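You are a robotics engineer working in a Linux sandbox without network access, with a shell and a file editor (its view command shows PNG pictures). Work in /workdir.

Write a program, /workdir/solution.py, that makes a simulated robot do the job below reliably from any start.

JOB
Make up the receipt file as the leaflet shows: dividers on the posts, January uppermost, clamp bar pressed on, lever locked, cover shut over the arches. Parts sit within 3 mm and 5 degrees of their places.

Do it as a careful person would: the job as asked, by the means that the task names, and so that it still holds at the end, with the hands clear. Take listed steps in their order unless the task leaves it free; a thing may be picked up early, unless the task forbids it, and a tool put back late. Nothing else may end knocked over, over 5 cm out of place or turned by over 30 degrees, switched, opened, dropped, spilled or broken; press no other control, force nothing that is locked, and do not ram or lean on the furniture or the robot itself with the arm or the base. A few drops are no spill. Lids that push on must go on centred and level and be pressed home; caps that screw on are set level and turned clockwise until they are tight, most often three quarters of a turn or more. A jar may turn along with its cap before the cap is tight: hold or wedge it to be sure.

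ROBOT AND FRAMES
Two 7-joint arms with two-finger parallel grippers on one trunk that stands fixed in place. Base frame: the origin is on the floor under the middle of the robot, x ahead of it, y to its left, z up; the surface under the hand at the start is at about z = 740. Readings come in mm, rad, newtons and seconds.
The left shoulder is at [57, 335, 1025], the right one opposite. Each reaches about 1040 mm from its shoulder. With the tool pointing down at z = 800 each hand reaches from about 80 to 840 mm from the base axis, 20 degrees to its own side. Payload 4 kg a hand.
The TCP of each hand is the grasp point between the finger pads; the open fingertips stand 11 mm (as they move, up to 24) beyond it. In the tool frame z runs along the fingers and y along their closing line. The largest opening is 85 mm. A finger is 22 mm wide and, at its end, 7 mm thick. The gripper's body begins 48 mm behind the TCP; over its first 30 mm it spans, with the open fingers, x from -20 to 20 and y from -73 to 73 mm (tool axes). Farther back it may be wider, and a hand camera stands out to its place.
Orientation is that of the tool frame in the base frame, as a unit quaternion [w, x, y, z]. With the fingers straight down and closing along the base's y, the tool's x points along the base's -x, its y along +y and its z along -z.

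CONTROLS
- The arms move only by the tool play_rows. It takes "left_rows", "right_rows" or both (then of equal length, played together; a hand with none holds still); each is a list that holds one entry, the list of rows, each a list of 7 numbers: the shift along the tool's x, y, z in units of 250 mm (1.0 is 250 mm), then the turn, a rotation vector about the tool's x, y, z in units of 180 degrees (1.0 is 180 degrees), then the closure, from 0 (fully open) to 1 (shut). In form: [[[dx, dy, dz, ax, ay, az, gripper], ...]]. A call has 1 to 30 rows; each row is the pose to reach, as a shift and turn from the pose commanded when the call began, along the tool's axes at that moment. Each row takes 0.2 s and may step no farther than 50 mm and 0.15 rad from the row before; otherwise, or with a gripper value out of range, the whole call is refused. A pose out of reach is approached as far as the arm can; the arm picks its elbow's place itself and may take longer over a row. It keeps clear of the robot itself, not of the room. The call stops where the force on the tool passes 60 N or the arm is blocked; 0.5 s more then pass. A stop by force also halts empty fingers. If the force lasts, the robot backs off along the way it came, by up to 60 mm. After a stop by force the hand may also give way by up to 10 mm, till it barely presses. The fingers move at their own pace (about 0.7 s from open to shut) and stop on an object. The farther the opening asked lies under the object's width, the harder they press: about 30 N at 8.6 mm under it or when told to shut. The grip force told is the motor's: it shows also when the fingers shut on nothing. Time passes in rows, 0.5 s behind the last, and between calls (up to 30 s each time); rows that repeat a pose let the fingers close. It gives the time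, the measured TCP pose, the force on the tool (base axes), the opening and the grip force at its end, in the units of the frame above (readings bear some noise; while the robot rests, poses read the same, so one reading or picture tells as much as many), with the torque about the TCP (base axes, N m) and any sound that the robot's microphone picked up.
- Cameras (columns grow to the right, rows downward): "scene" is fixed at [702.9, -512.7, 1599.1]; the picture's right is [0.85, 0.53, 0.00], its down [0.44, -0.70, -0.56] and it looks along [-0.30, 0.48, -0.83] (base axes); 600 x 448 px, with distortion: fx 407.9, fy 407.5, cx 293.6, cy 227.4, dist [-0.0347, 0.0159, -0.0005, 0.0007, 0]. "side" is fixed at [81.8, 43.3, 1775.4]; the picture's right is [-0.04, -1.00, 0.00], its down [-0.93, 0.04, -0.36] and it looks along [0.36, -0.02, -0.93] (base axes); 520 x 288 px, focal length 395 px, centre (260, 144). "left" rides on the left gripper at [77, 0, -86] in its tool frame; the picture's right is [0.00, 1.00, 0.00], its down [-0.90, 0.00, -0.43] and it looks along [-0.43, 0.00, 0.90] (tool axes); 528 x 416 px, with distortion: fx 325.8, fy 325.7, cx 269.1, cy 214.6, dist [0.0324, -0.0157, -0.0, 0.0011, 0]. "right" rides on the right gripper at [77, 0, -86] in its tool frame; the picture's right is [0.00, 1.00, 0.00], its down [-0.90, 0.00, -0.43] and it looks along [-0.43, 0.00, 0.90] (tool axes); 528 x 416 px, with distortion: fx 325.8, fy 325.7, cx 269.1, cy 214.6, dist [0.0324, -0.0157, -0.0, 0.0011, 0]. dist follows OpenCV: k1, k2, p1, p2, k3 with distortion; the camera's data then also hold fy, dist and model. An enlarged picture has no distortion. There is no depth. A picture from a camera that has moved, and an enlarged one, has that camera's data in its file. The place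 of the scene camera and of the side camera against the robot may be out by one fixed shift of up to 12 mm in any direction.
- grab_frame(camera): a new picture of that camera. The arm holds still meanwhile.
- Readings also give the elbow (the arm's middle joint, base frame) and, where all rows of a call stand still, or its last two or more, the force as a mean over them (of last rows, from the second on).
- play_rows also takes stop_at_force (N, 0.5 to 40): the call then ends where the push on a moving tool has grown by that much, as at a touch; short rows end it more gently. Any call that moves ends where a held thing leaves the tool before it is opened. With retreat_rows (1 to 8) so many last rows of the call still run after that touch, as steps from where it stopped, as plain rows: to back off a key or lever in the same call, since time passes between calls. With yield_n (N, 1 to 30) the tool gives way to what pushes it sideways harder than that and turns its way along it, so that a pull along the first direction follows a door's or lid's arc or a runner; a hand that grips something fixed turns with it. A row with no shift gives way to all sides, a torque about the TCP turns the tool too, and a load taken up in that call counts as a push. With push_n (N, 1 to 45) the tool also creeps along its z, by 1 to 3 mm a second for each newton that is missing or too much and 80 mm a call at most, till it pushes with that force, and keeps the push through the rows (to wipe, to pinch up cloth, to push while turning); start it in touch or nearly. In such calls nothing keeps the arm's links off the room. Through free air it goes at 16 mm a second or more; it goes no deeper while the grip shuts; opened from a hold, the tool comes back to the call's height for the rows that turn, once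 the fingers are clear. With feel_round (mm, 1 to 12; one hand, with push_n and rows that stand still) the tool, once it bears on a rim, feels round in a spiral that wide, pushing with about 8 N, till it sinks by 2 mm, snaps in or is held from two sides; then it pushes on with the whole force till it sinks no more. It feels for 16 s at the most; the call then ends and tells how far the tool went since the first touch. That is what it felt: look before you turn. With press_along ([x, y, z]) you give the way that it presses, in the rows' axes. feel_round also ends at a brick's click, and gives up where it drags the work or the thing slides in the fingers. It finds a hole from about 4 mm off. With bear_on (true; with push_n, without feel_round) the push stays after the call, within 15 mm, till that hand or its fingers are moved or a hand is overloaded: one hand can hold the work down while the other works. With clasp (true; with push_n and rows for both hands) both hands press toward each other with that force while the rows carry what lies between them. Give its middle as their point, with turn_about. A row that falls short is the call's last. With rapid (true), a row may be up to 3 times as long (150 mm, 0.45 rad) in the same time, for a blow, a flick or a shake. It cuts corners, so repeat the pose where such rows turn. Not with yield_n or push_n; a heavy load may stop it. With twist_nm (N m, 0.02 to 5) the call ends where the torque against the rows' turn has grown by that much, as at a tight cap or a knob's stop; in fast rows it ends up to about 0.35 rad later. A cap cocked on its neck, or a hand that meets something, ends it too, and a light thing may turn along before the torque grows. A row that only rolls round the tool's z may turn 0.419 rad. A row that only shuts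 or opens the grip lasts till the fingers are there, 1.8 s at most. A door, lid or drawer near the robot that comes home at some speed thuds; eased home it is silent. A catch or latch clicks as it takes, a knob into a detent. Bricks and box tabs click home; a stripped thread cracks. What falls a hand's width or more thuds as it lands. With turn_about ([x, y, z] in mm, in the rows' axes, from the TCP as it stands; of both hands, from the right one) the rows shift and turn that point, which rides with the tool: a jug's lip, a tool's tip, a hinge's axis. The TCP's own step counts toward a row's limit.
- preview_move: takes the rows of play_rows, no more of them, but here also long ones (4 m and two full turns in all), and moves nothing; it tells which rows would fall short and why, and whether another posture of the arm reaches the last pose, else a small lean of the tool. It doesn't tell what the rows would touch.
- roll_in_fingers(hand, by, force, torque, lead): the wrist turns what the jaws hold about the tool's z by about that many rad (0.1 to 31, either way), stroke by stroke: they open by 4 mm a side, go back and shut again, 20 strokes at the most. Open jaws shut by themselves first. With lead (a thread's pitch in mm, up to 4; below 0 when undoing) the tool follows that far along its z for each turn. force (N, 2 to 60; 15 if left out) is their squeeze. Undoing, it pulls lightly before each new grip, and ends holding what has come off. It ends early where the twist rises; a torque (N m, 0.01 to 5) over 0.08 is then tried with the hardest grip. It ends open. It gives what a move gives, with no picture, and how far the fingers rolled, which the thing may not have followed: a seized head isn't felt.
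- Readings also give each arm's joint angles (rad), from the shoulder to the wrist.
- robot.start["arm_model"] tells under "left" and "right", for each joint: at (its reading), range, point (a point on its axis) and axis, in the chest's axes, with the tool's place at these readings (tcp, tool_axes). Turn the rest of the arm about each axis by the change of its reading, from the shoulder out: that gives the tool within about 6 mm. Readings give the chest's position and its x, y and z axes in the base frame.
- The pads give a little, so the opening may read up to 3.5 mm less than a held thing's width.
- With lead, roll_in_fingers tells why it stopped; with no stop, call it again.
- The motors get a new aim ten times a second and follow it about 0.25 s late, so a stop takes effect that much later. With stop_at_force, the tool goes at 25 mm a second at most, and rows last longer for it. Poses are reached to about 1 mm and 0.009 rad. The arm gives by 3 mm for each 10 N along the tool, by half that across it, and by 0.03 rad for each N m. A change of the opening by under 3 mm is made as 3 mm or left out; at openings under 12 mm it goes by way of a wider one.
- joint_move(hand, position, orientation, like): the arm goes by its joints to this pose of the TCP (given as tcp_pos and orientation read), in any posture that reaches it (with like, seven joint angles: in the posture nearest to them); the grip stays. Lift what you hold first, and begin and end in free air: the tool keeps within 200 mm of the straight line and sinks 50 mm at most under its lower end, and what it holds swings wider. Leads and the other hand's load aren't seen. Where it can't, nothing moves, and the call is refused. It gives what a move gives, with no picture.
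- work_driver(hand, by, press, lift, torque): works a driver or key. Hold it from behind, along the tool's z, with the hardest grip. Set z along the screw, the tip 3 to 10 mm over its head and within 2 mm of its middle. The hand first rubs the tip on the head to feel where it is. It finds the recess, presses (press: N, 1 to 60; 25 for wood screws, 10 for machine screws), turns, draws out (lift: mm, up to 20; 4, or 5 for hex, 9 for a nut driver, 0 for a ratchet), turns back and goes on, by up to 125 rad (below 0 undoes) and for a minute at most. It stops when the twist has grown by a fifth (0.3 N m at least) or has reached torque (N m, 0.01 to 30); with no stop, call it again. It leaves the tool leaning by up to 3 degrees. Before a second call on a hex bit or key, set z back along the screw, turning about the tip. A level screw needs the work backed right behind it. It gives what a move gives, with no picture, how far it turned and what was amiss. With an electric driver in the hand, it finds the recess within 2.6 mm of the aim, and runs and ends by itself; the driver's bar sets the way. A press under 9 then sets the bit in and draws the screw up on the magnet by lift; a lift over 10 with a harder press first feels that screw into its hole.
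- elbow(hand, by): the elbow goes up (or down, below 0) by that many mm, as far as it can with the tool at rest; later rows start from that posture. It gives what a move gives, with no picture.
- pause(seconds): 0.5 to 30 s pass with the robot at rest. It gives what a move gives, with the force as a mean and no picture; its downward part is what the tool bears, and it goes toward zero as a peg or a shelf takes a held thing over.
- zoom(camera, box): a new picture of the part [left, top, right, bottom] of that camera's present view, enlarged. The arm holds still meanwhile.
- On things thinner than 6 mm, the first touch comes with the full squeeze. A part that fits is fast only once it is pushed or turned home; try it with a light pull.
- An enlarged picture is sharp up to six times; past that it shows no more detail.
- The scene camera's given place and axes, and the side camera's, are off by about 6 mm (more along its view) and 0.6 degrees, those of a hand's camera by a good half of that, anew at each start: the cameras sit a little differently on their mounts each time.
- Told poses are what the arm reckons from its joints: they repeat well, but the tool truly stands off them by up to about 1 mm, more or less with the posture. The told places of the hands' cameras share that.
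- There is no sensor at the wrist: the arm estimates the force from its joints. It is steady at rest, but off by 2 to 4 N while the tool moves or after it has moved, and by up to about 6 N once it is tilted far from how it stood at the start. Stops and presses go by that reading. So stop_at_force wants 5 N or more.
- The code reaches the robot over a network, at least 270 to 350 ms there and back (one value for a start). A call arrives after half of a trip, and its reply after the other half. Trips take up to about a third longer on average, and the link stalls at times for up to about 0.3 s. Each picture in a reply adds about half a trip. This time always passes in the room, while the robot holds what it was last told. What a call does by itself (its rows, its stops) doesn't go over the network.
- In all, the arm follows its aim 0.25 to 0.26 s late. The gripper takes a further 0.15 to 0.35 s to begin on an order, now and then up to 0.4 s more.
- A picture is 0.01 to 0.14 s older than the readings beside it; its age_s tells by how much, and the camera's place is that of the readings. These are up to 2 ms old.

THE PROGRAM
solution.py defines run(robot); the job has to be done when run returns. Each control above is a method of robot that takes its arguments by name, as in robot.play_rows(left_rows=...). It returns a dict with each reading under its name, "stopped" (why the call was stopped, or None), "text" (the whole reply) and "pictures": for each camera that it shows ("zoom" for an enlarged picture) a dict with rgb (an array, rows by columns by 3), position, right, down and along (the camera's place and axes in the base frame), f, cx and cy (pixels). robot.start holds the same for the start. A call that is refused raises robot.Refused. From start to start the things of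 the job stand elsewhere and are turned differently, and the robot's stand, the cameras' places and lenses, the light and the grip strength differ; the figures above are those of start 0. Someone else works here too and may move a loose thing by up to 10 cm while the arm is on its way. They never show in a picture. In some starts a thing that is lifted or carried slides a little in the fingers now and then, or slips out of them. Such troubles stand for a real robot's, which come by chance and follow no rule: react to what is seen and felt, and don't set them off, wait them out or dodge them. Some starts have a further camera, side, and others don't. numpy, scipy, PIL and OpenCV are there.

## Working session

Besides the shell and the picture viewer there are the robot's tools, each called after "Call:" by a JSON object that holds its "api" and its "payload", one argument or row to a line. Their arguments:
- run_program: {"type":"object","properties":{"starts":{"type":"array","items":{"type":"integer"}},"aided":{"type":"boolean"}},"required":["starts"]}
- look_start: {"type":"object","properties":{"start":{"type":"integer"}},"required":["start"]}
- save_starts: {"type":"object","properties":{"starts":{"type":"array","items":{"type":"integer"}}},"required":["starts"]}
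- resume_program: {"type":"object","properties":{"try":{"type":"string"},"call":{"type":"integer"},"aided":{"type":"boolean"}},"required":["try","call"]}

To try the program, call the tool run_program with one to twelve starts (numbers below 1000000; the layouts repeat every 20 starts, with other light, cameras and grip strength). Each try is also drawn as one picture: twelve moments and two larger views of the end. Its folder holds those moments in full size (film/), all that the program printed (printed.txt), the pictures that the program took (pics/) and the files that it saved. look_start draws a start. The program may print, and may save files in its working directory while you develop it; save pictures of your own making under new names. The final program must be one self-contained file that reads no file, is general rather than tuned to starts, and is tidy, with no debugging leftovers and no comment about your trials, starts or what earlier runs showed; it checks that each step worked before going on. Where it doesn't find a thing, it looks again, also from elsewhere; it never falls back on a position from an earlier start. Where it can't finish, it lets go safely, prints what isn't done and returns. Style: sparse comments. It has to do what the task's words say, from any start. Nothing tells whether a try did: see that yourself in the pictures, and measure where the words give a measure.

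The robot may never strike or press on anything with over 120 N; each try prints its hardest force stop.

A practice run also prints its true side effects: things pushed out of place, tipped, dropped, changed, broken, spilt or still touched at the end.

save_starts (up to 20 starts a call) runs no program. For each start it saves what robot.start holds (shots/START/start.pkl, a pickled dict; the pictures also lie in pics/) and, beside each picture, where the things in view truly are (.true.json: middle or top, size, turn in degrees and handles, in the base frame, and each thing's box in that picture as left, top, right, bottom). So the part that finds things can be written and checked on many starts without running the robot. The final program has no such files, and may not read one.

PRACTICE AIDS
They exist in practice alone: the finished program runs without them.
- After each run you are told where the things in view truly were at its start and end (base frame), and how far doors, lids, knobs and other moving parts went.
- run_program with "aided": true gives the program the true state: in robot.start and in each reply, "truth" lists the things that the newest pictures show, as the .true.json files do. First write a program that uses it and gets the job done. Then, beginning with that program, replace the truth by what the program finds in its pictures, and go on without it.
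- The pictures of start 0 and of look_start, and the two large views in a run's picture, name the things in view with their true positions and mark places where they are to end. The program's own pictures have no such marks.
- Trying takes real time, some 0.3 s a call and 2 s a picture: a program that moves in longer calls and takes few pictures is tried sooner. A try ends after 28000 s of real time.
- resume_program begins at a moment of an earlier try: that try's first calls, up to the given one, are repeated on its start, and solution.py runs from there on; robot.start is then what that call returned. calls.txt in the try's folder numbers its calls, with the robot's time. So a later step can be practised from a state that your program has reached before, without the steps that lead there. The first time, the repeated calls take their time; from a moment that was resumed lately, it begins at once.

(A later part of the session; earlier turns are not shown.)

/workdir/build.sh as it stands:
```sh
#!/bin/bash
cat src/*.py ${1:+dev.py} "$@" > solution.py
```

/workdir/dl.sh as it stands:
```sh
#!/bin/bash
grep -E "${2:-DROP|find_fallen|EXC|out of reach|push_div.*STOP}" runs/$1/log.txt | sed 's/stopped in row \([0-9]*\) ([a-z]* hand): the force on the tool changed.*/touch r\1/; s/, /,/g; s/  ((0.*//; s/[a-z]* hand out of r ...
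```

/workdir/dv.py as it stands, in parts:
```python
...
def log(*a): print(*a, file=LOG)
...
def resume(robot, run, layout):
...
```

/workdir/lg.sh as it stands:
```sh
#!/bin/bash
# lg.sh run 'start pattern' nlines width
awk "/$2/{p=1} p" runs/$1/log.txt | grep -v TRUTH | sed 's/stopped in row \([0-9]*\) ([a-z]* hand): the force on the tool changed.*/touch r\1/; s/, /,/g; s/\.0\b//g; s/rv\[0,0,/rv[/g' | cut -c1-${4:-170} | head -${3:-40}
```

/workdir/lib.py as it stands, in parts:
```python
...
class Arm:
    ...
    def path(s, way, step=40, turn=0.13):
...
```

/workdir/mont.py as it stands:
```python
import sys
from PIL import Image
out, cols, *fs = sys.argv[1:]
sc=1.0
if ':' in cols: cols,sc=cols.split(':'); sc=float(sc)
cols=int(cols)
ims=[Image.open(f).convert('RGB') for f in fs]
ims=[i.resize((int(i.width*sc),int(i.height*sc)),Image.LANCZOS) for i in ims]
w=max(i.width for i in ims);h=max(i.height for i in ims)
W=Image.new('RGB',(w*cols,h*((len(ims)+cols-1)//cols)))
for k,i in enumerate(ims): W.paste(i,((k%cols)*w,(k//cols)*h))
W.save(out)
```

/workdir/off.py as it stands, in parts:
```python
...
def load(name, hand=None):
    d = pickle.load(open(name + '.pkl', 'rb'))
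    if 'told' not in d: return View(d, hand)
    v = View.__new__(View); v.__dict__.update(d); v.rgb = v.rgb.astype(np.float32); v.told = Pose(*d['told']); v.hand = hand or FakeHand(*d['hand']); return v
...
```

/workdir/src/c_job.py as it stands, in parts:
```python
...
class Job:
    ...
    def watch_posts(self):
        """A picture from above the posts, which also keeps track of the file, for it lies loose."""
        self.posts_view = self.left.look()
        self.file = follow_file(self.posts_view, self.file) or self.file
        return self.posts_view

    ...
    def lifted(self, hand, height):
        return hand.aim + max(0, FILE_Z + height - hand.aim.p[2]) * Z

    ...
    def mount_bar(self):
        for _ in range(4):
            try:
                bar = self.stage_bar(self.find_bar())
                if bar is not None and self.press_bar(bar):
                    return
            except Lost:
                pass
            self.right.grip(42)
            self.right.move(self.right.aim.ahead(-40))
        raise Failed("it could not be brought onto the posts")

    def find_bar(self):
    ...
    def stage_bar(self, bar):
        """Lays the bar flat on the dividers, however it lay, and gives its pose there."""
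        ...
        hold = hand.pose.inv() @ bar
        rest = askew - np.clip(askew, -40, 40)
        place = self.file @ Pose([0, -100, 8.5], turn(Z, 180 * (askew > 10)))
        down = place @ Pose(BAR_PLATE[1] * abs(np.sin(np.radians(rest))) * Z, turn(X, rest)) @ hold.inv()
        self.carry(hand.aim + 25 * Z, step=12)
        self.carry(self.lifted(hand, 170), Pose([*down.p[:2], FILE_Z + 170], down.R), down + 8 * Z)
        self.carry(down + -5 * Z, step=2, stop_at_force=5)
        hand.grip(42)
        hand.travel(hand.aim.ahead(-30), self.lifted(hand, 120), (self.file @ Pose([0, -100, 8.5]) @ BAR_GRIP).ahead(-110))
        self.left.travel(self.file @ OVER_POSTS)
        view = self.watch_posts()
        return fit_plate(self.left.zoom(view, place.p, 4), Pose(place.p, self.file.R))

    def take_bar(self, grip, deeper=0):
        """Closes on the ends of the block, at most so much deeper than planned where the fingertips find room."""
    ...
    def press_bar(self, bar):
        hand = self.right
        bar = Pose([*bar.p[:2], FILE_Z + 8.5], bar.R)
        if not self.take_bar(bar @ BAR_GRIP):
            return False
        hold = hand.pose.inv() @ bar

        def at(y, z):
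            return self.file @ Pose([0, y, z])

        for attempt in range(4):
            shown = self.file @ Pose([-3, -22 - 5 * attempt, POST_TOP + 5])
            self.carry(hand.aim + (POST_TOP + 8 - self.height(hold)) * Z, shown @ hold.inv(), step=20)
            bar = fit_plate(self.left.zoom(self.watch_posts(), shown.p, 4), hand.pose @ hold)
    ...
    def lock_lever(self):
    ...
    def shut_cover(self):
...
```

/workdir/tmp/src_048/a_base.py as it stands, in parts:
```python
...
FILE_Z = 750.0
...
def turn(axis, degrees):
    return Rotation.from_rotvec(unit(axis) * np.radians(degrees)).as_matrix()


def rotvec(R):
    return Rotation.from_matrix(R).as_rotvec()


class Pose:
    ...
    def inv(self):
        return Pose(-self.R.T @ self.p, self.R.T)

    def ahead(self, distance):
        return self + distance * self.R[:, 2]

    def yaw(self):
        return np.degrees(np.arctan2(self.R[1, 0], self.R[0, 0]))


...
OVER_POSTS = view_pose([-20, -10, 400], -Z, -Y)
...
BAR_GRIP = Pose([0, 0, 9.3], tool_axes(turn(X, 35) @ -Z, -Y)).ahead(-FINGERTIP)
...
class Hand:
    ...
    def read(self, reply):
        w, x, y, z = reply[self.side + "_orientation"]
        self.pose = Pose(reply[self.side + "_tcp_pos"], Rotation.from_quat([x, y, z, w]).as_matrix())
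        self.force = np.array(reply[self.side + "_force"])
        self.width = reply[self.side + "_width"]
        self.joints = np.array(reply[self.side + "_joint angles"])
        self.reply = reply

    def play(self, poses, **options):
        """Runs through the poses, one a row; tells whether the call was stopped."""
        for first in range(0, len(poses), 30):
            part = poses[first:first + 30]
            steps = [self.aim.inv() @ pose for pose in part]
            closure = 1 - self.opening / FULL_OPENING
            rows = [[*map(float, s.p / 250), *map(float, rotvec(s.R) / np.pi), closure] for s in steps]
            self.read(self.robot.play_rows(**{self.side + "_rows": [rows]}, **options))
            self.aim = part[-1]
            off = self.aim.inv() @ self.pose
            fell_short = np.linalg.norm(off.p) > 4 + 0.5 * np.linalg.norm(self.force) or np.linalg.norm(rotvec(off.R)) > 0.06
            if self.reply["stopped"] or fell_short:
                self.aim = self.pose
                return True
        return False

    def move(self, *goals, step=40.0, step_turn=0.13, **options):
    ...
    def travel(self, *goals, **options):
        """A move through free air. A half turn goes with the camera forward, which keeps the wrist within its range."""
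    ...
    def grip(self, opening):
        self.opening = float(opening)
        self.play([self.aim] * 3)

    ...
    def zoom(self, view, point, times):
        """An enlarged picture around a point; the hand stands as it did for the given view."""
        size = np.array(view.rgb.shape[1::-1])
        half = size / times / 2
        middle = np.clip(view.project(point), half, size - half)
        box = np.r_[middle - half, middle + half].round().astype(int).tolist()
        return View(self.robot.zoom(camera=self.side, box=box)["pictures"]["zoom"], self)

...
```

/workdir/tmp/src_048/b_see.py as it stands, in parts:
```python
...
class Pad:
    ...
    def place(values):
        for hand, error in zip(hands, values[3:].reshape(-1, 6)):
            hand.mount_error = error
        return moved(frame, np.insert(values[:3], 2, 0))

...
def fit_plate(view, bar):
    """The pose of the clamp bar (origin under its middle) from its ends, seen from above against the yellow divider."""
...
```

Call:
{"api": "run_program", "payload": {
  "starts": [60,66,73],
  "aided": true
}}

```text
start 60: the program ran to its end; ended at 514 s after 267 calls; force stops 0; side effects: none; picture: runs/049_start60/film.png
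truly, at the start (base frame, mm): purple divider middle [535.0, 230.0, 822.0], turned -90.0 degrees; blue divider middle [601.0, 140.0, 822.0], turned -90.0 degrees; green divider middle [557.0, 200.0, 822.0], turned -90.0 degrees; pink divider middle [623.0, 110.0, 822.0], turned -90.0 degrees; orange divider middle [513.0, 260.0, 822.0], turned -90.0 degrees; yellow divider middle [579.0, 170.0, 822.0], turned -90.0 degrees; clamp bar middle [513.0, -116.0, 756.0], turned 168.0 degrees; receipt file lever middle [383.0, -6.0, 812.0], turned to 68.0 degrees (shut 0.0, open 68.0); receipt file arches middle [382.0, 23.0, 787.0], turned to 24.0 degrees (shut 0.0, open 25.0); receipt file middle [382.0, -107.0, 774.0], turned -90.0 degrees; receipt file spine middle [386.0, 70.0, 749.0], turned to 0.0 degrees (shut 90.0, open 0.0); filing board middle [465.0, 70.0, 758.0], turned -90.0 degrees; receipt file front board middle [382.0, 248.0, 749.0], turned to -0.0 degrees (shut 101.0, open 0.0); receipt file upper eyelet spring middle [384.0, 145.0, 750.0], slid to 0.0 (shut 0.0, open 2.0); receipt file lower eyelet spring middle [380.0, 145.0, 750.0], slid to -0.0 (shut 0.0, open 2.0); receipt file leaflet middle [787.0, -185.0, 873.0], turned -89.0 degrees
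truly, at the end (base frame, mm): purple divider middle [381.0, -122.0, 752.0], turned -90.0 degrees; blue divider middle [382.0, -121.0, 753.0], turned -90.0 degrees; green divider middle [381.0, -121.0, 754.0], turned -90.0 degrees; pink divider middle [382.0, -121.0, 755.0], turned -90.0 degrees; orange divider middle [381.0, -121.0, 756.0], turned -90.0 degrees; yellow divider middle [380.0, -121.0, 757.0], turned -90.0 degrees; clamp bar middle [382.0, -22.0, 768.0], turned -90.0 degrees; receipt file lever middle [383.0, -6.0, 812.0], turned to 68.0 degrees (shut 0.0, open 68.0); receipt file middle [382.0, -107.0, 774.0], turned -90.0 degrees; receipt file arches middle [382.0, 23.0, 787.0], turned to 24.0 degrees (shut 0.0, open 25.0); receipt file spine middle [385.0, 70.0, 749.0], turned to 0.0 degrees (shut 90.0, open 0.0); filing board middle [465.0, 70.0, 758.0], turned -90.0 degrees; receipt file front board middle [382.0, 248.0, 749.0], turned to -0.0 degrees (shut 101.0, open 0.0); receipt file leaflet middle [787.0, -185.0, 873.0], turned -89.0 degrees
truly, parts that move: receipt file lever turns from 0 (shut) to 68 (open) degrees: 68 at the start, 68 to 68 on the way, 68 at the end; receipt file arches turns from 0 (shut) to 25 (open) degrees: 24 at the start, 24 to 24 on the way, 24 at the end; receipt file spine turns from 90 (shut) to 0 (open) degrees: 0 at the start, 0 to 0 on the way, 0 at the end; receipt file front board turns from 101 (shut) to 0 (open) degrees: -0 at the start, -0 to -0 on the way, -0 at the end; receipt file upper eyelet spring slides from 0 (shut) to 2 (open) mm: 0 at the start, 0 to 0 on the way, 0 at the end; receipt file lower eyelet spring slides from 0 (shut) to 2 (open) mm: -0 at the start, -0 to -0 on the way, -0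 at the end

start 66: the program ran to its end; ended at 516 s after 278 calls; force stops 0; side effects: none; picture: runs/049_start66/film.png
truly, at the start (base frame, mm): purple divider middle [535.0, 30.0, 822.0], turned -90.0 degrees; blue divider middle [601.0, -60.0, 822.0], turned -90.0 degrees; green divider middle [557.0, 0.0, 822.0], turned -90.0 degrees; pink divider middle [623.0, -90.0, 822.0], turned -90.0 degrees; orange divider middle [513.0, 60.0, 822.0], turned -90.0 degrees; yellow divider middle [579.0, -30.0, 822.0], turned -90.0 degrees; clamp bar middle [527.0, -323.0, 756.0], turned -179.0 degrees; receipt file lever middle [383.0, -206.0, 812.0], turned to 68.0 degrees (shut 0.0, open 68.0); receipt file arches middle [382.0, -177.0, 787.0], turned to 24.0 degrees (shut 0.0, open 25.0); receipt file front board middle [382.0, 48.0, 749.0], turned to -0.0 degrees (shut 101.0, open 0.0); receipt file middle [382.0, -307.0, 774.0], turned -90.0 degrees; receipt file upper eyelet spring middle [384.0, -56.0, 750.0], slid to 0.0 (shut 0.0, open 2.0); receipt file lower eyelet spring middle [380.0, -56.0, 750.0], slid to -0.0 (shut 0.0, open 2.0); receipt file spine middle [386.0, -130.0, 749.0], turned to 0.0 degrees (shut 90.0, open 0.0); filing board middle [465.0, -130.0, 758.0], turned -90.0 degrees; receipt file leaflet middle [776.0, -408.0, 873.0], turned -93.0 degrees
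truly, at the end (base frame, mm): purple divider middle [384.0, -315.0, 752.0], turned -90.0 degrees; blue divider middle [384.0, -315.0, 753.0], turned -90.0 degrees; green divider middle [384.0, -315.0, 754.0], turned -90.0 degrees; pink divider middle [385.0, -315.0, 755.0], turned -90.0 degrees; orange divider middle [385.0, -315.0, 756.0], turned -90.0 degrees; yellow divider middle [385.0, -315.0, 757.0], turned -90.0 degrees; clamp bar middle [384.0, -230.0, 766.0], turned 93.0 degrees; receipt file lever middle [386.0, -200.0, 812.0], turned to 68.0 degrees (shut 0.0, open 68.0); receipt file middle [385.0, -301.0, 774.0], turned -91.0 degrees; receipt file arches middle [386.0, -171.0, 787.0], turned to 24.0 degrees (shut 0.0, open 25.0); receipt file front board middle [388.0, 53.0, 749.0], turned to -0.0 degrees (shut 101.0, open 0.0); receipt file leaflet middle [776.0, -408.0, 873.0], turned -93.0 degrees; filing board middle [465.0, -130.0, 758.0], turned -90.0 degrees; receipt file spine middle [390.0, -125.0, 749.0], turned to 0.0 degrees (shut 90.0, open 0.0)
truly, parts that move: receipt file lever turns from 0 (shut) to 68 (open) degrees: 68 at the start, 66.9 to 68 on the way, 68 at the end; receipt file arches turns from 0 (shut) to 25 (open) degrees: 24 at the start, 23.6 to 24 on the way, 24 at the end; receipt file front board turns from 101 (shut) to 0 (open) degrees: -0 at the start, -0 to -0 on the way, -0 at the end; receipt file upper eyelet spring slides from 0 (shut) to 2 (open) mm: 0 at the start, 0 to 0 on the way, 0 at the end; receipt file lower eyelet spring slides from 0 (shut) to 2 (open) mm: -0 at the start, -0 to -0 on the way, -0 at the end; receipt file spine turns from 90 (shut) to 0 (open) degrees: 0 at the start, 0 to 0 on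 the way, 0 at the end
FAILED the right arm did not get through (out of reach)

start 73: the program ran to its end; ended at 540 s after 309 calls; force stops 0; side effects: none; picture: runs/049_start73/film.png
truly, at the start (base frame, mm): purple divider middle [485.0, 230.0, 822.0], turned -90.0 degrees; blue divider middle [551.0, 140.0, 822.0], turned -90.0 degrees; green divider middle [507.0, 200.0, 822.0], turned -90.0 degrees; pink divider middle [573.0, 110.0, 822.0], turned -90.0 degrees; orange divider middle [463.0, 260.0, 822.0], turned -90.0 degrees; yellow divider middle [529.0, 170.0, 822.0], turned -90.0 degrees; clamp bar middle [545.0, -49.0, 756.0], turned 70.0 degrees; receipt file lever middle [333.0, -6.0, 812.0], turned to 68.0 degrees (shut 0.0, open 68.0); receipt file arches middle [332.0, 23.0, 787.0], turned to 24.0 degrees (shut 0.0, open 25.0); receipt file middle [332.0, -107.0, 774.0], turned -90.0 degrees; receipt file spine middle [336.0, 70.0, 749.0], turned to 0.0 degrees (shut 90.0, open 0.0); filing board middle [415.0, 70.0, 758.0], turned -90.0 degrees; receipt file front board middle [332.0, 248.0, 749.0], turned to -0.0 degrees (shut 101.0, open 0.0); receipt file upper eyelet spring middle [334.0, 144.0, 750.0], slid to 0.0 (shut 0.0, open 2.0); receipt file lower eyelet spring middle [330.0, 144.0, 750.0], slid to -0.0 (shut 0.0, open 2.0); receipt file leaflet middle [720.0, -158.0, 873.0], turned -90.0 degrees
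truly, at the end (base frame, mm): purple divider middle [349.0, -124.0, 752.0], turned -91.0 degrees; blue divider middle [349.0, -124.0, 753.0], turned -91.0 degrees; green divider middle [351.0, -125.0, 754.0], turned -90.0 degrees; pink divider middle [351.0, -126.0, 755.0], turned -90.0 degrees; orange divider middle [351.0, -126.0, 756.0], turned -91.0 degrees; yellow divider middle [350.0, -126.0, 757.0], turned -91.0 degrees; clamp bar middle [351.0, -38.0, 766.0], turned -92.0 degrees; receipt file lever middle [352.0, -9.0, 812.0], turned to 68.0 degrees (shut 0.0, open 68.0); receipt file arches middle [352.0, 19.0, 787.0], turned to 24.0 degrees (shut 0.0, open 25.0); receipt file middle [351.0, -111.0, 774.0], turned -90.0 degrees; receipt file spine middle [356.0, 66.0, 749.0], turned to 0.0 degrees (shut 90.0, open 0.0); filing board middle [416.0, 70.0, 758.0], turned -90.0 degrees; receipt file front board middle [354.0, 244.0, 749.0], turned to -0.0 degrees (shut 101.0, open 0.0); receipt file leaflet middle [720.0, -158.0, 873.0], turned -90.0 degrees
truly, parts that move: receipt file lever turns from 0 (shut) to 68 (open) degrees: 68 at the start, 65.3 to 68 on the way, 68 at the end; receipt file arches turns from 0 (shut) to 25 (open) degrees: 24 at the start, 23 to 24 on the way, 24 at the end; receipt file spine turns from 90 (shut) to 0 (open) degrees: 0 at the start, 0 to 0 on the way, 0 at the end; receipt file front board turns from 101 (shut) to 0 (open) degrees: -0 at the start, -0.1 to -0 on the way, -0 at the end; receipt file upper eyelet spring slides from 0 (shut) to 2 (open) mm: 0 at the start, 0 to 0 on the way, 0 at the end; receipt file lower eyelet spring slides from 0 (shut) to 2 (open) mm: -0 at the start, -0 to -0 on the way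, -0 at the end
FAILED it could not be brought onto the posts
```

```bash
cd /workdir && for s in 60 66 73; do echo == $s; ./dl.sh 049_start$s 'DROP|find_fallen|EXC|out of reach|push_div.*STOP|spot_bar|fit_bar|fit_plate' 190; done
```

```text
== 60
DROP green draw_divider4 23 25 [80.7,-220.7,108.0] rv[-103.3,-14.2,17.9]
   find_fallen v [23,24] green -> [-2.9,-33.3,1.4] rv[2.6,-1.9,-1.3]  (np.float64(0.968),array([-140., 301., 180., 301.],dtype=float32),array([-18., -9., -4.,-13.]))
   find_fallen v [25,26] green -> [-2.2,-33.3,3.0] rv[2.9,-1.7,-1.4]  (np.float64(0.964),array([-137., 324., 183., 301.],dtype=float32),array([-17., -7., -2.,-13.]))
163.6 r push_divider:929 [-1.8,-13.0,23.8] d [0.1,-0.2,6.1] F [0.9,-0.3,0.1] w 0.0 STOP touch r14
   find_fallen v [27,28] green -> [-4.8,-70.0,1.6] rv[2.7,-2.4,-4.6]  (np.float64(0.966),array([-164., 296., 162., 309.],dtype=float32),array([-19., -9., -3.,-13.]))
   spot_bar v [58] -> ['[132.0,-95.5,3.0] rv 1.27','[84.0,-50.5,3.0] rv[ 0.60','[84.0,-119.5,3.0] rv 0.59']  
   fit_bar v [60,62] [132.0,-95.5,3.0] rv[0.0,0.0,75.0] -> [130.4,-95.1,-3.1] rv[2.0,2.0,78.1] (-376,[-61,-376,-376,-376,-109]) 
   fit_plate v [64] [0.1,-99.7,8.5] rv[0.0,0.0,0.0] -> [-0.5,-100.8,6.8] rv[0.0,0.0,0.5]  [-0.01,-0.01,-0.02,-0.01,-0.03,-0.03]
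DROP bar press_bar2 7 8 [-1.3,-35.4,81.1] rv[-107.2,107.4,33.7]
   spot_bar v [65] -> ['[-1.5,-25.0,3.0] rv[ 1.43','[84.0,-65.5,3.0] rv[ 0.59','[85.5,-106.0,3.0] rv 0.58']  
   fit_bar v [67,69] [-1.5,-25.0,3.0] rv[0.0,0.0,0.0] -> [-0.5,-24.5,6.9] rv[-3.1,-0.4,-0.4] (-384,[-139,-384,-384,-383,-63]) 
   fit_plate v [71] [-0.2,-99.8,8.5] rv[0.0,0.0,0.0] -> [0.0,-100.1,6.9] rv[0.0,0.0,-0.1]  [0.01,-0.01,-0.01,0.0,-0.03,-0.02]
   fit_plate v [73] [-3.1,-22.5,53.3] rv[0.0,0.0,-0.1] -> [-3.2,-22.6,51.5] rv[0.0,0.0,0.1]  [-0.02,0.01,0.02,-0.03,0.13,0.1]
   fit_plate v [74] [0.0,0.0,8.0] rv[0.0,0.0,0.0] -> [-0.0,-0.9,8.6] rv[0.0,0.0,0.1]  [0.03,0.03,0.04,0.03,0.16,0.16]
== 66
DROP green draw_divider4 10 25 [165.3,-228.2,201.8] rv[-87.5,-79.0,-52.7]
   find_fallen v [23,24] green -> [231.7,-1.7,1.1] rv[-0.3,9.5,-2.5]  (np.float64(0.981),array([-315., 295., 316., 297.],dtype=float32),array([  7.,  5.,-19.,-17.]))
   find_fallen v [25,26] green -> [231.9,-1.4,0.2] rv[-0.5,9.4,-2.5]  (np.float64(0.982),array([-335., 294., 309., 290.],dtype=float32),array([  7.,  4.,-20.,-17.]))
   find_fallen v [27,28] green -> [231.8,-1.5,0.2] rv[-0.3,9.1,-2.5]  (np.float64(0.982),array([-333., 299., 293., 301.],dtype=float32),array([  6.,  4.,-20.,-18.]))
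   spot_bar v [62] -> ['[145.5,-101.5,3.0] r 1.37','[85.5,-44.5,3.0] rv[ 0.58','[85.5,-163.0,3.0] rv 0.57']  
   fit_bar v [64,66] [145.5,-101.5,3.0] rv[0.0,0.0,90.0] -> [144.9,-100.4,-3.2] rv[0.3,1.0,90.9] (-350,[-23,-350,-347,-350,-118]) 
   fit_plate v [68] [-0.2,-100.5,8.5] rv[0.0,0.0,0.0] -> [1.1,-100.7,6.3] rv[0.0,0.0,0.1]  [0.01,0.01,0.0,0.0,-0.04,-0.03]
   fit_plate v [70] [-3.7,-20.6,53.5] rv[-0.1,0.4,0.1] -> [-2.5,-20.5,51.4] rv[-0.1,0.4,0.1]  [-0.03,0.1,0.09,-0.03,0.08,0.07]
DROP bar align 1 3 [-1.7,-12.3,81.9] rv[-107.6,107.3,34.3]
   spot_bar v [71] -> ['[-1.5,-13.0,3.0] rv[ 1.31','[85.5,-161.5,3.0] rv 0.57','[85.5,-44.5,3.0] rv[ 0.56']  
   fit_bar v [73,75] [-1.5,-13.0,3.0] rv[0.0,0.0,0.0] -> [-1.6,-13.7,7.2] rv[-3.2,0.3,3.6] (-384,[-147,-383,-384,-382,-84]) 
   spot_bar v [76] -> ['[-0.0,-13.0,3.0] rv[ 1.35','[90.0,-74.5,3.0] rv[ 0.57','[90.0,-134.5,3.0] rv 0.57']  
   fit_bar v [78,80] [-0.0,-13.0,3.0] rv[0.0,0.0,0.0] -> [2.5,-13.7,7.2] rv[-2.8,0.2,3.4] (-375,[-139,-375,-375,-374,-83]) 
EXC mount_bar Failed('the right arm did not get through (out of reach)')
== 73
DROP green draw_divider4 18 25 [110.0,-223.1,158.4] rv[-102.7,-36.8,-5.7]
   find_fallen v [23,24] green -> [92.5,-62.0,0.1] rv[0.6,-4.5,-5.2]  (np.float64(0.97),array([-320., 279., 284., 287.],dtype=float32),array([-16.,-14., -2., -5.]))
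   find_fallen v [25,26] green -> [92.6,-62.3,0.5] rv[0.9,-4.3,-5.3]  (np.float64(0.97),array([-325., 284., 273., 289.],dtype=float32),array([-17.,-13., -2., -6.]))
159.7 r push_divider:929 [94.5,-42.1,20.7] d [-1.3,0.2,5.8] F [1.8,0.3,0.4] w 0.0 STOP touch r14
   find_fallen v [27,28] green -> [91.8,-71.2,5.4] rv[4.1,-2.3,-5.2]  (np.float64(0.968),array([-313., 314., 264., 302.],dtype=float32),array([-20., -4.,  1.,-14.]))
   spot_bar v [60] -> ['[210.0,-28.0,3.0] rv 1.43','[84.0,-163.0,3.0] rv 0.59','[85.5,-115.0,3.0] rv 0.58']  
   fit_bar v [62,64] [210.0,-28.0,3.0] rv[0.0,0.0,157.5] -> [211.7,-27.0,-2.9] rv[1.9,5.4,160.2] (-409,[-92,-407,-408,-409,-130]) 
   fit_plate v [66] [-0.0,-99.9,8.5] rv[0.0,0.0,0.0] -> [1.8,-99.8,7.3] rv[0.0,0.0,-0.0]  [-0.01,0.0,0.02,-0.01,-0.04,-0.02]
   fit_plate v [68] [-2.0,-21.7,53.4] rv[-0.0,-0.1,-0.2] -> [-0.6,-21.5,51.8] rv[-0.0,-0.1,-0.2]  [-0.03,0.04,0.06,-0.03,0.11,0.1]
DROP bar align 1 3 [-0.6,-13.1,81.4] rv[-107.0,107.4,33.9]
   spot_bar v [69] -> ['[0.0,-13.0,3.0] rv[0 1.33','[84.0,-163.0,3.0] rv 0.59','[85.5,-122.5,3.0] rv 0.58']  
   fit_bar v [71,73] [0.0,-13.0,3.0] rv[0.0,0.0,0.0] -> [-0.7,-12.6,7.3] rv[-3.6,-0.1,-2.2] (-366,[-127,-365,-365,-365,-112]) 
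   spot_bar v [74] -> ['[6.0,-13.0,3.0] rv[0 1.32','[90.0,-164.5,3.0] rv 0.58','[91.5,-107.5,3.0] rv 0.58']  
   fit_bar v [76,78] [6.0,-13.0,3.0] rv[0.0,0.0,0.0] -> [5.8,-13.4,6.9] rv[-3.3,-0.3,-2.4] (-366,[-123,-366,-364,-365,-114]) 
   spot_bar v [79] -> ['[10.5,-14.5,3.0] rv[ 1.31','[96.0,-158.5,3.0] rv 0.59','[96.0,-73.0,3.0] rv[ 0.59']  
   fit_bar v [81,83] [10.5,-14.5,3.0] rv[0.0,0.0,0.0] -> [10.7,-14.2,6.5] rv[-2.5,0.4,-2.3] (-373,[-126,-373,-371,-373,-118]) 
EXC mount_bar Failed('it could not be brought onto the posts')
```

```bash
cd /workdir && ls runs/049_start66/film | tail -3; python mont.py tmp/m.png 3 runs/049_start60/drop_bar.png runs/049_start66/drop_bar.png runs/049_start73/drop_bar.png
```

```text
09_368s.png
10_438s.png
11_516s.png
```

View /workdir/tmp/m.png

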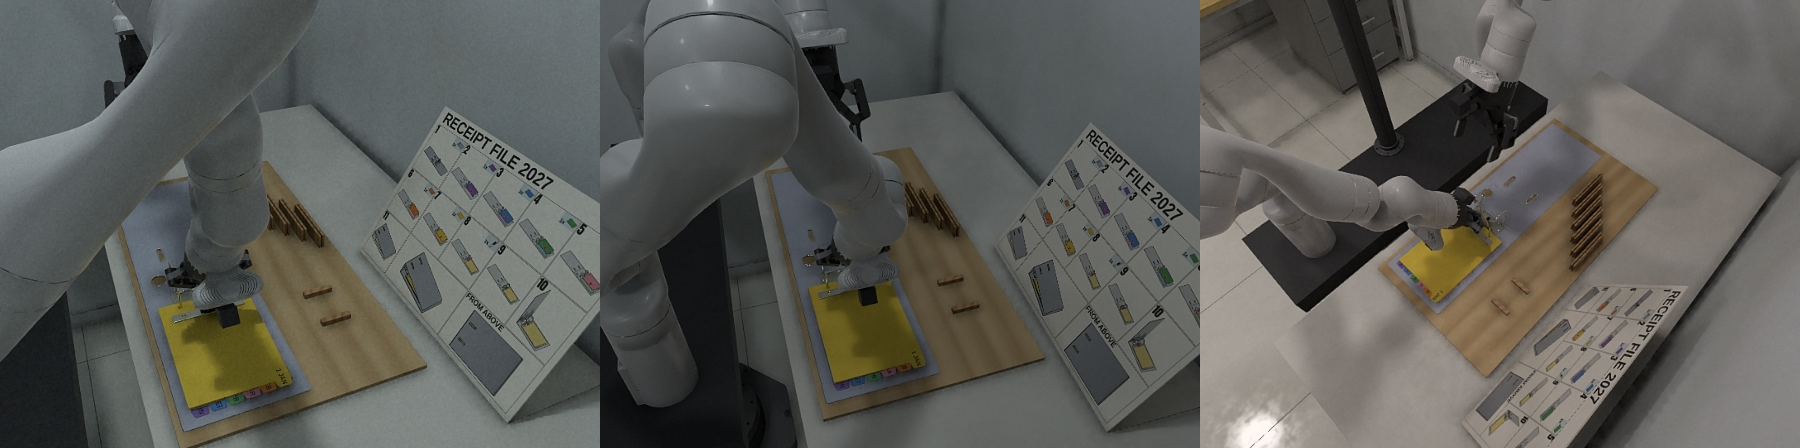

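```bash
cd /workdir && ./lg.sh 049_start66 'DROP bar' 34 200 | tail -26; echo; ./lg.sh 049_start73 'push_divider' 8 150;  ./lg.sh 049_start60 'push_divider' 8 150
```

```text
455.9 r find_bar:1043 [-1.4,-130.8,159.7] d [-0.7,0.6,-0] F [1.9,1.3,1.9] w 85.2   
459.1 r find_bar:1043 [-1.4,-26.7,186.2] d [-0.2,0.5,0] F [1,-0.6,0.4] w 85.2   
   fit_bar v [73,75] [-1.5,-13,3] rv[0] -> [-1.6,-13.7,7.2] rv[-3.2,0.3,3.6] (-384,[-147,-383,-384,-382,-84]) 
467.3 r stage_bar:1065 [-1.8,-9.6,82.6] d [-0.6,0.3,0.3] F [0.6,-0.4,0.7] w 42   
468.6 r take_bar:1084 [-1.7,-10.7,62.6] d [-2.5,0.5,1.4] F [-5.5,0.1,6.1] w 42.8   
469.8 r take_bar:1085 [-1.7,-10.7,62.6] d [0.2,0.2,0.4] F [-6.8,0.3,7.7] w 42.8   
471.1 r take_bar:1086 [-1.6,-12,37.6] d [0,1.4,25.5] F [-2.8,0,3.5] w 42.4 STOP touch r2
472.6 r mount_bar:1028 [-1.6,-10.7,63.1] d [0.2,0,0] F [-4.2,-0.6,3.4] w 42.4   
474.1 r mount_bar:1029 [-1.9,-8.5,103] d [2.6,0,-0.9] F [-0.5,-0.5,0.3] w 42   
475.4 l find_bar:1034 [20,412.5,309.2] d [-0.8,0.5,-0.4] F [0.2,-1.5,0] w 85.2   
477.5 r find_bar:1036 [-1.9,-8.5,200] d [3.3,0.1,-0.4] F [-1,-0.4,0.7] w 84.8   
483.7 r find_bar:1038 [140,-102.5,289.2] d [3.9,-0.1,-1.4] F [-0.2,0.6,0.7] w 84.8   
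   spot_bar v [76] -> ['[-0,-13,3] rv[ 1.35','[90,-74.5,3] rv[ 0.57','[90,-134.5,3] rv 0.57']  
486.7 r find_bar:1043 [0.1,-130.8,159.7] d [2.5,0.7,-0.4] F [2.1,0.5,2.7] w 84.8   
490 r find_bar:1043 [0.1,-26.7,186.2] d [3.1,0.3,0] F [-0.3,0.1,0] w 85.2   
   fit_bar v [78,80] [-0,-13,3] rv[0] -> [2.5,-13.7,7.2] rv[-2.8,0.2,3.4] (-375,[-139,-375,-375,-374,-83]) 
498.2 r stage_bar:1065 [2.3,-10.1,82.6] d [1.6,-1.2,-0.7] F [-0.5,-3,4.5] w 42   
499.5 r take_bar:1084 [2.4,-11.1,62.7] d [2.3,-2.1,-0.1] F [0.3,-5.7,5.4] w 42   
500.8 r take_bar:1085 [2.4,-11.1,62.7] d [-0,0.3,-0.6] F [1.4,-5.2,2.2] w 42   
502.5 r take_bar:1086 [2.4,-12.3,37.7] d [-0.4,0.8,16.4] F [-0.4,-3.4,0.6] w 42 STOP touch r4
503.9 r mount_bar:1028 [2,-11.5,54.1] d [0.4,0.9,0] F [-1.1,-4.4,2] w 42   
505.2 r mount_bar:1029 [1.9,-9.8,94.1] d [0.8,2.5,0.2] F [-0.2,0.8,-0.8] w 42   
506.5 l find_bar:1034 [20,412.5,309.2] d [-0.8,0.5,-0.4] F [0.9,-0.4,1] w 85.2   
508.2 r find_bar:1036 [1.9,-9.8,200] d [0.4,4.5,0.8] F [-0.2,-0.1,-1.6] w 85.2   
514.3 r find_bar:1038 [140,-102.5,289.2] d [0.2,5.3,1.6] F [0.5,0.3,-0.1] w 85.2 STOP  
EXC mount_bar Failed('the right arm did not get through (out of reach)')

141.8 l push_divider:925 [20,412.5,309.2] d [-0.2,0.1,-0] F [0,0.3,0.5] w 85.2   
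148.1 r push_divider:927 [94.5,-42.1,196.7] d [-1.3,-0.1,0.1] F [0.5,-0.6,0.7] w 0   
156.1 r push_divider:928 [94.5,-42.1,46.7] d [-1,0.1,0.2] F [1,-0.5,-2.1] w 0   
159.7 r push_divider:929 [94.5,-42.1,20.7] d [-1.3,0.2,5.8] F [1.8,0.3,0.4] w 0 STOP touch r14
161.5 r push_divider:930 [93.2,-54,26.5] d [-0.3,-0.1,0] F [1.1,1.2,-0.1] w 0   
169.5 r push_divider:931 [70,-202.5,329.2] d [0.1,-1.7,-0.8] F [1.6,-1.7,-1.9] w 0   
172.5 l push_divider:932 [-20,22.5,289.2] d [0.9,-0.5,-1.1] F [0.5,1.5,-1] w 85.2   
173.8 r file_divider:821 [70,-202.5,329.2] d [0.1,-1.7,-0.8] F [1.3,0.2,-1] w 0   
145.7 l push_divider:925 [20,412.5,309.2] d [-2.6,-0.3,-0.2] F [-1.3,-0.1,-0.2] w 85.3   
151.9 r push_divider:927 [-1.8,-13,199.8] d [-0,0.7,-1.2] F [1.2,1.1,0.6] w 0   
160 r push_divider:928 [-1.8,-13,49.8] d [-0,-0.2,-1.2] F [-1,0,0.6] w 0   
163.6 r push_divider:929 [-1.8,-13,23.8] d [0.1,-0.2,6.1] F [0.9,-0.3,0.1] w 0 STOP touch r14
166.8 r push_divider:930 [-1.7,-54.5,29.9] d [0,0.3,0.2] F [1.4,2.1,1.1] w 0   
174.9 r push_divider:931 [70,-202.5,329.2] d [0.9,0.1,0.3] F [0.6,1.5,-1.2] w 0   
178.1 l push_divider:932 [-20,22.5,289.2] d [-1.3,-0.3,-0.1] F [-0.5,1,-0.2] w 85.3   
179.3 r file_divider:821 [70,-202.5,329.2] d [0.7,0.1,0.2] F [0.9,1.4,-0.2] w 0   
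```

```bash
cd /workdir && cat runs/0[2-4]*/log.txt | grep -E "reach|short" | grep -v EXC | sed 's/.* w [0-9.]* //' | sed 's/[0-9][0-9.]*/N/g' | cut -c1-200 | sort | uniq -c | sort -rn | head -12; echo; python - <<'E'
import re,glob,numpy as np
rows=[]
for f in sorted(glob.glob('runs/033*/log.txt')):
    for l in open(f):
        m=re.match(r'([\d.]+) (\w) (\w+):(\d+) (\[.*?\]) d (\[.*?\]) F (\[.*?\]) w (\S+) (STOP)?',l)
        if m and not m[9]:
            d=np.linalg.norm(eval(m[6])); F=np.linalg.norm(eval(m[7])); rows.append((d-0.5*F,d,F,f[9:16],m[3],m[4]))
rows.sort(reverse=True)
for r in rows[:8]: print(np.round(r[:3],1),r[3:])
E
```

```text
      4 STOP  right hand out of reach, approached as far as the arm can: row N (row N: joint N at its end (N is at the shoulder); short by N mm and N rad)
      2 STOP  left hand out of reach, approached as far as the arm can: row N (row N: joint N at its end (N is at the shoulder); short by N mm and N rad)
      1 STOP  right hand out of reach, approached as far as the arm can: row N (row N: the arm would meet the other arm; short by N mm and N rad)

[3.3 4.  1.3] ('start60', 'raise_front_board', '1034')
[3.1 3.6 1. ] ('start60', 'shut_cover', '1011')
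[3.  3.9 1.8] ('start68', 'shut_cover', '1011')
[2.9 3.8 1.9] ('start68', 'raise_front_board', '1034')
[2.4 3.4 2. ] ('start73', 'shut_cover', '1011')
[2.4 3.  1.3] ('start73', 'raise_front_board', '1034')
[2.2 2.9 1.5] ('start68', 'raise_front_board', '1036')
[2.2 3.2 2. ] ('start73', 'raise_front_board', '1036')
```

```bash
cd /workdir && python - <<'E'
def edit(p, pairs):
    s=open(p).read()
    for a,b in pairs:
        assert s.count(a)==1,(s.count(a),a)
        s=s.replace(a,b)
    open(p,'w').write(s)
edit('src/a_base.py', [("""            fell_short = np.linalg.norm(off.p) > 4 + 0.5 * np.linalg.norm(self.force) or np.linalg.norm(rotvec(off.R)) > 0.06
            if self.reply["stopped"] or fell_short:
                self.aim = self.pose
                return True
""","""            astray = np.linalg.norm(off.p) > 4 + 0.5 * np.linalg.norm(self.force) or np.linalg.norm(rotvec(off.R)) > 0.06
            if self.reply["stopped"] or astray:
                self.aim = self.pose
                if self.reply["stopped"] or "out of reach" in self.reply["text"]:
                    return True
""")])
edit('src/c_job.py', [("""                bar = self.stage_bar(self.find_bar())
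                if bar is not None and self.press_bar(bar):
                    return
""","""                bar = self.find_bar()
                lies = self.file.inv() @ bar
                flat_on_pile = lies.R[2, 2] > 0.98 and abs(lies.R[0, 0]) > 0.9 and abs(lies.p[0]) < 25 and -150 < lies.p[1] < 5
                bar = bar if flat_on_pile else self.stage_bar(bar)
                if bar is not None and self.press_bar(bar):
                    return
"""),
("""        hand.travel(hand.aim.ahead(-30), self.lifted(hand, 120), (self.file @ Pose([0, -100, 8.5]) @ BAR_GRIP).ahead(-110))
        self.left.travel(self.file @ OVER_POSTS)
        view = self.watch_posts()
        return fit_plate(self.left.zoom(view, place.p, 4), Pose(place.p, self.file.R))
""","""        hand.travel(hand.aim.ahead(-30))
        return place
"""),
("""        bar = Pose([*bar.p[:2], FILE_Z + 8.5], bar.R)
        if not self.take_bar(bar @ BAR_GRIP):
            return False
""","""
        def on_pile(pose):
            return Pose([*pose.p[:2], FILE_Z + 8.5], turn(Z, (pose.yaw() + 90) % 180 - 90))

        hand.opening = 42
        hand.travel(self.lifted(hand, 120), (on_pile(bar) @ BAR_GRIP).ahead(-110))
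        self.left.travel(self.file @ OVER_POSTS)
        bar = fit_plate(self.left.zoom(self.watch_posts(), bar.p, 4), on_pile(bar))
        if bar is None or not self.take_bar(on_pile(bar) @ BAR_GRIP):
            return False
        bar = on_pile(bar)
"""),
])
E
sed -n '/def mount_bar/,/def hold_file_down/p' src/c_job.py | grep -n "" | sed -n '1,18p;66,100p'; grep -n "align\|DROP bar" runs/049_start66/log.txt | tail -2; grep -n . runs/049_start66/calls.txt | sed -n '236,250p' | cut -c1-120; grep -A4 "DROP bar" runs/049_start66/log.txt | cut -c1-100;  grep -A4 "DROP bar" runs/049_start73/log.txt | cut -c1-100
```

```text
1:    def mount_bar(self):
2:        for _ in range(4):
3:            try:
4:                bar = self.find_bar()
5:                lies = self.file.inv() @ bar
6:                flat_on_pile = lies.R[2, 2] > 0.98 and abs(lies.R[0, 0]) > 0.9 and abs(lies.p[0]) < 25 and -150 < lies.p[1] < 5
7:                bar = bar if flat_on_pile else self.stage_bar(bar)
8:                if bar is not None and self.press_bar(bar):
9:                    return
10:            except Lost:
11:                pass
12:            self.right.grip(42)
13:            self.right.move(self.right.aim.ahead(-40))
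14:        raise Failed("it could not be brought onto the posts")
15:
16:    def find_bar(self):
17:        hand = self.right
18:        self.left.travel(self.file @ LEFT_ASIDE)
66:        hand.travel(grip.ahead(-25))
67:        hand.settle(grip.ahead(-25))
68:        if hand.move(grip.ahead(deeper), step=5, stop_at_force=6):
69:            if (grip.inv() @ hand.pose).p[2] < -6:
70:                return False
71:            hand.move(hand.aim.ahead(-1.5))
72:        hand.grip(0)
73:        return abs(hand.width - 2 * BAR_BLOCK[0]) < 3.5
74:
75:    def press_bar(self, bar):
76:        hand = self.right
77:
78:        def on_pile(pose):
79:            return Pose([*pose.p[:2], FILE_Z + 8.5], turn(Z, (pose.yaw() + 90) % 180 - 90))
80:
81:        hand.opening = 42
82:        hand.travel(self.lifted(hand, 120), (on_pile(bar) @ BAR_GRIP).ahead(-110))
83:        self.left.travel(self.file @ OVER_POSTS)
84:        bar = fit_plate(self.left.zoom(self.watch_posts(), bar.p, 4), on_pile(bar))
85:        if bar is None or not self.take_bar(on_pile(bar) @ BAR_GRIP):
86:            return False
87:        bar = on_pile(bar)
88:        hold = hand.pose.inv() @ bar
89:
90:        def at(y, z):
91:            return self.file @ Pose([0, y, z])
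92:
93:        for attempt in range(4):
94:            shown = self.file @ Pose([-3, -22 - 5 * attempt, POST_TOP + 5])
95:            self.carry(hand.aim + (POST_TOP + 8 - self.height(hold)) * Z, shown @ hold.inv(), step=20)
96:            bar = fit_plate(self.left.zoom(self.watch_posts(), shown.p, 4), hand.pose @ hold)
97:            if bar is None:
98:                continue
99:            hold = hand.pose.inv() @ bar
100:            self.align(at(0, POST_TOP + 3), hold)
230:DROP bar align 1 3 [-1.7, -12.3, 81.9] rv[-107.6, 107.3, 34.3]
236:236 433.7 s zoom
237:237 435.8 s play_rows
238:238 437.9 s play_rows
239:239 438.2 s grab_frame
240:240 440.7 s play_rows
241:241 442.0 s play_rows
242:242 445.1 s play_rows
243:243 446.7 s play_rows
244:244 453.0 s play_rows
245:245 453.3 s grab_frame
246:246 455.9 s play_rows
247:247 456.2 s grab_frame
248:248 456.8 s zoom
249:249 459.1 s play_rows
250:250 459.5 s grab_frame
DROP bar align 1 3 [-1.7, -12.3, 81.9] rv[-107.6, 107.3, 34.3]
437.9 r press_bar:1110 [-1.7, -12.3, 81.9] d [0.0, 0.0, 0.0] F [-0.2, -0.5, 1.2] w 0.0   
440.7 r mount_bar:1028 [-1.7, -12.3, 81.9] d [0.0, 0.0, 0.0] F [-0.2, -0.7, 1.2] w 42.0   
442.0 r mount_bar:1029 [-1.3, -35.2, 114.7] d [-0.5, 0.5, 0.0] F [0.6, 1.2, 1.1] w 42.0   
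445.1 l find_bar:1034 [20.0, 412.5, 309.2] d [-1.3, 0.7, -0.4] F [0.1, -1.4, -1.1] w 85.2   
DROP bar align 1 3 [-0.6, -13.1, 81.4] rv[-107.0, 107.4, 33.9]
454.2 r press_bar:1110 [-0.6, -13.1, 81.4] d [0.0, -0.1, 0.0] F [-0.5, 1.2, 1.4] w 0.0   
457.0 r mount_bar:1028 [-0.6, -13.1, 81.4] d [-0.1, -0.1, 0.0] F [-0.5, 1.2, 1.4] w 42.0   
458.2 r mount_bar:1029 [-0.7, -36.1, 114.1] d [-0.2, -0.3, -0.3] F [1.5, -0.6, -1.2] w 42.0   
461.2 l find_bar:1034 [20.0, 412.5, 309.2] d [-0.6, 0.7, -1.3] F [-0.6, -1.2, 0.6] w 85.2   
```

```bash
cd /workdir && python - <<'E'
p='src/c_job.py'; s=open(p).read()
a="""                flat_on_pile = lies.R[2, 2] > 0.98 and abs(lies.R[0, 0]) > 0.9 and abs(lies.p[0]) < 25 and -150 < lies.p[1] < 5
                bar = bar if flat_on_pile else self.stage_bar(bar)
"""
b="""                # close to the lever only the leaning grip has room
                if not (lies.R[2, 2] > 0.98 and abs(lies.R[0, 0]) > 0.9 and abs(lies.p[0]) < 25 and -45 < lies.p[1] < 5):
                    bar = self.stage_bar(bar)
"""
assert a in s
open(p,'w').write(s.replace(a,b))
E
cat > r6.py <<'E'

def run(robot):
    lay = 66 if 'start66' in os.getcwd() else 73
    job = resume(robot, f'049_start{lay}', lay)
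    job.right.grip(42); job.right.move(job.right.aim.ahead(-40))
    job.mount_bar(); job.lock_lever(); job.shut_cover()
E
./build.sh dv.py r6.py; awk '$2>=450 && $2<=458' runs/049_start73/calls.txt
```

```text
245 450.2 s zoom
246 452.2 s play_rows
247 454.2 s play_rows
248 454.5 s grab_frame
249 457.0 s play_rows
```

Call:
{"api": "resume_program", "payload": {
  "try": "049_start66",
  "call": 238,
  "aided": true
}}

```text
start 66: the program ran to its end; ended at 591 s after 67 calls; force stops 0; side effects: none; picture: runs/050_start66/film.png
truly, at the start (base frame, mm): purple divider middle [535.0, 30.0, 822.0], turned -90.0 degrees; blue divider middle [601.0, -60.0, 822.0], turned -90.0 degrees; green divider middle [557.0, 0.0, 822.0], turned -90.0 degrees; pink divider middle [623.0, -90.0, 822.0], turned -90.0 degrees; orange divider middle [513.0, 60.0, 822.0], turned -90.0 degrees; yellow divider middle [579.0, -30.0, 822.0], turned -90.0 degrees; clamp bar middle [527.0, -323.0, 756.0], turned -179.0 degrees; receipt file lever middle [383.0, -206.0, 812.0], turned to 68.0 degrees (shut 0.0, open 68.0); receipt file arches middle [382.0, -177.0, 787.0], turned to 24.0 degrees (shut 0.0, open 25.0); receipt file front board middle [382.0, 48.0, 749.0], turned to -0.0 degrees (shut 101.0, open 0.0); receipt file middle [382.0, -307.0, 774.0], turned -90.0 degrees; receipt file upper eyelet spring middle [384.0, -56.0, 750.0], slid to 0.0 (shut 0.0, open 2.0); receipt file lower eyelet spring middle [380.0, -56.0, 750.0], slid to -0.0 (shut 0.0, open 2.0); receipt file spine middle [386.0, -130.0, 749.0], turned to 0.0 degrees (shut 90.0, open 0.0); filing board middle [465.0, -130.0, 758.0], turned -90.0 degrees; receipt file leaflet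 middle [776.0, -408.0, 873.0], turned -93.0 degrees
truly, at the end (base frame, mm): purple divider middle [382.0, -321.0, 752.0], turned -90.0 degrees; blue divider middle [382.0, -321.0, 753.0], turned -90.0 degrees; green divider middle [382.0, -321.0, 754.0], turned -89.0 degrees; pink divider middle [383.0, -321.0, 755.0], turned -89.0 degrees; orange divider middle [383.0, -321.0, 756.0], turned -89.0 degrees; yellow divider middle [383.0, -321.0, 757.0], turned -90.0 degrees; clamp bar middle [382.0, -222.0, 768.0], turned 90.0 degrees; receipt file arches middle [382.0, -191.0, 785.0], turned to -0.0 degrees (shut 0.0, open 25.0); receipt file spine middle [386.0, -166.0, 785.0], turned to 91.3 degrees (shut 90.0, open 0.0); receipt file lever middle [352.0, -206.0, 766.0], turned to -0.0 degrees (shut 0.0, open 68.0); receipt file front board middle [383.0, -306.0, 788.0], turned to 101.8 degrees (shut 101.0, open 0.0); receipt file middle [383.0, -307.0, 774.0], turned -90.0 degrees; filing board middle [465.0, -130.0, 758.0], turned -90.0 degrees
truly, parts that move: receipt file lever turns from 0 (shut) to 68 (open) degrees: 68 at the start, -0 to 68 on the way, -0 at the end; receipt file arches turns from 0 (shut) to 25 (open) degrees: 24 at the start, -0 to 24 on the way, -0 at the end; receipt file front board turns from 101 (shut) to 0 (open) degrees: -0 at the start, -0 to 101.8 on the way, 101.8 at the end; receipt file upper eyelet spring slides from 0 (shut) to 2 (open) mm: 0 at the start, 0 to 0.1 on the way, -0 at the end; receipt file lower eyelet spring slides from 0 (shut) to 2 (open) mm: -0 at the start, -0 to 0.1 on the way, 0 at the end; receipt file spine turns from 90 (shut) to 0 (open) degrees: 0 at the start, 0 to 91.3 on the way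, 91.3 at the end
```

```bash
cd /workdir && python mont.py tmp/m.png 3 runs/049_start60/v/62.png runs/049_start60/v/64.png runs/049_start60/v/74.png; python - <<'E'
import json
for t in json.load(open('/workdir/shots/0/pics/000_scene.true.json')) if __import__('os').path.exists('/workdir/shots/0/pics/000_scene.true.json') else []:
    print(t) if 'bar' in str(t) else None
E
ls shots/0 shots/0/pics | head -20
```

```text
shots/0:
pics
start.pkl

shots/0/pics:
000_left.json
000_left.png
000_left.true.json
000_right.json
000_right.png
000_right.true.json
000_scene.json
000_scene.png
000_scene.true.json
000_side.json
000_side.png
000_side.true.json
```

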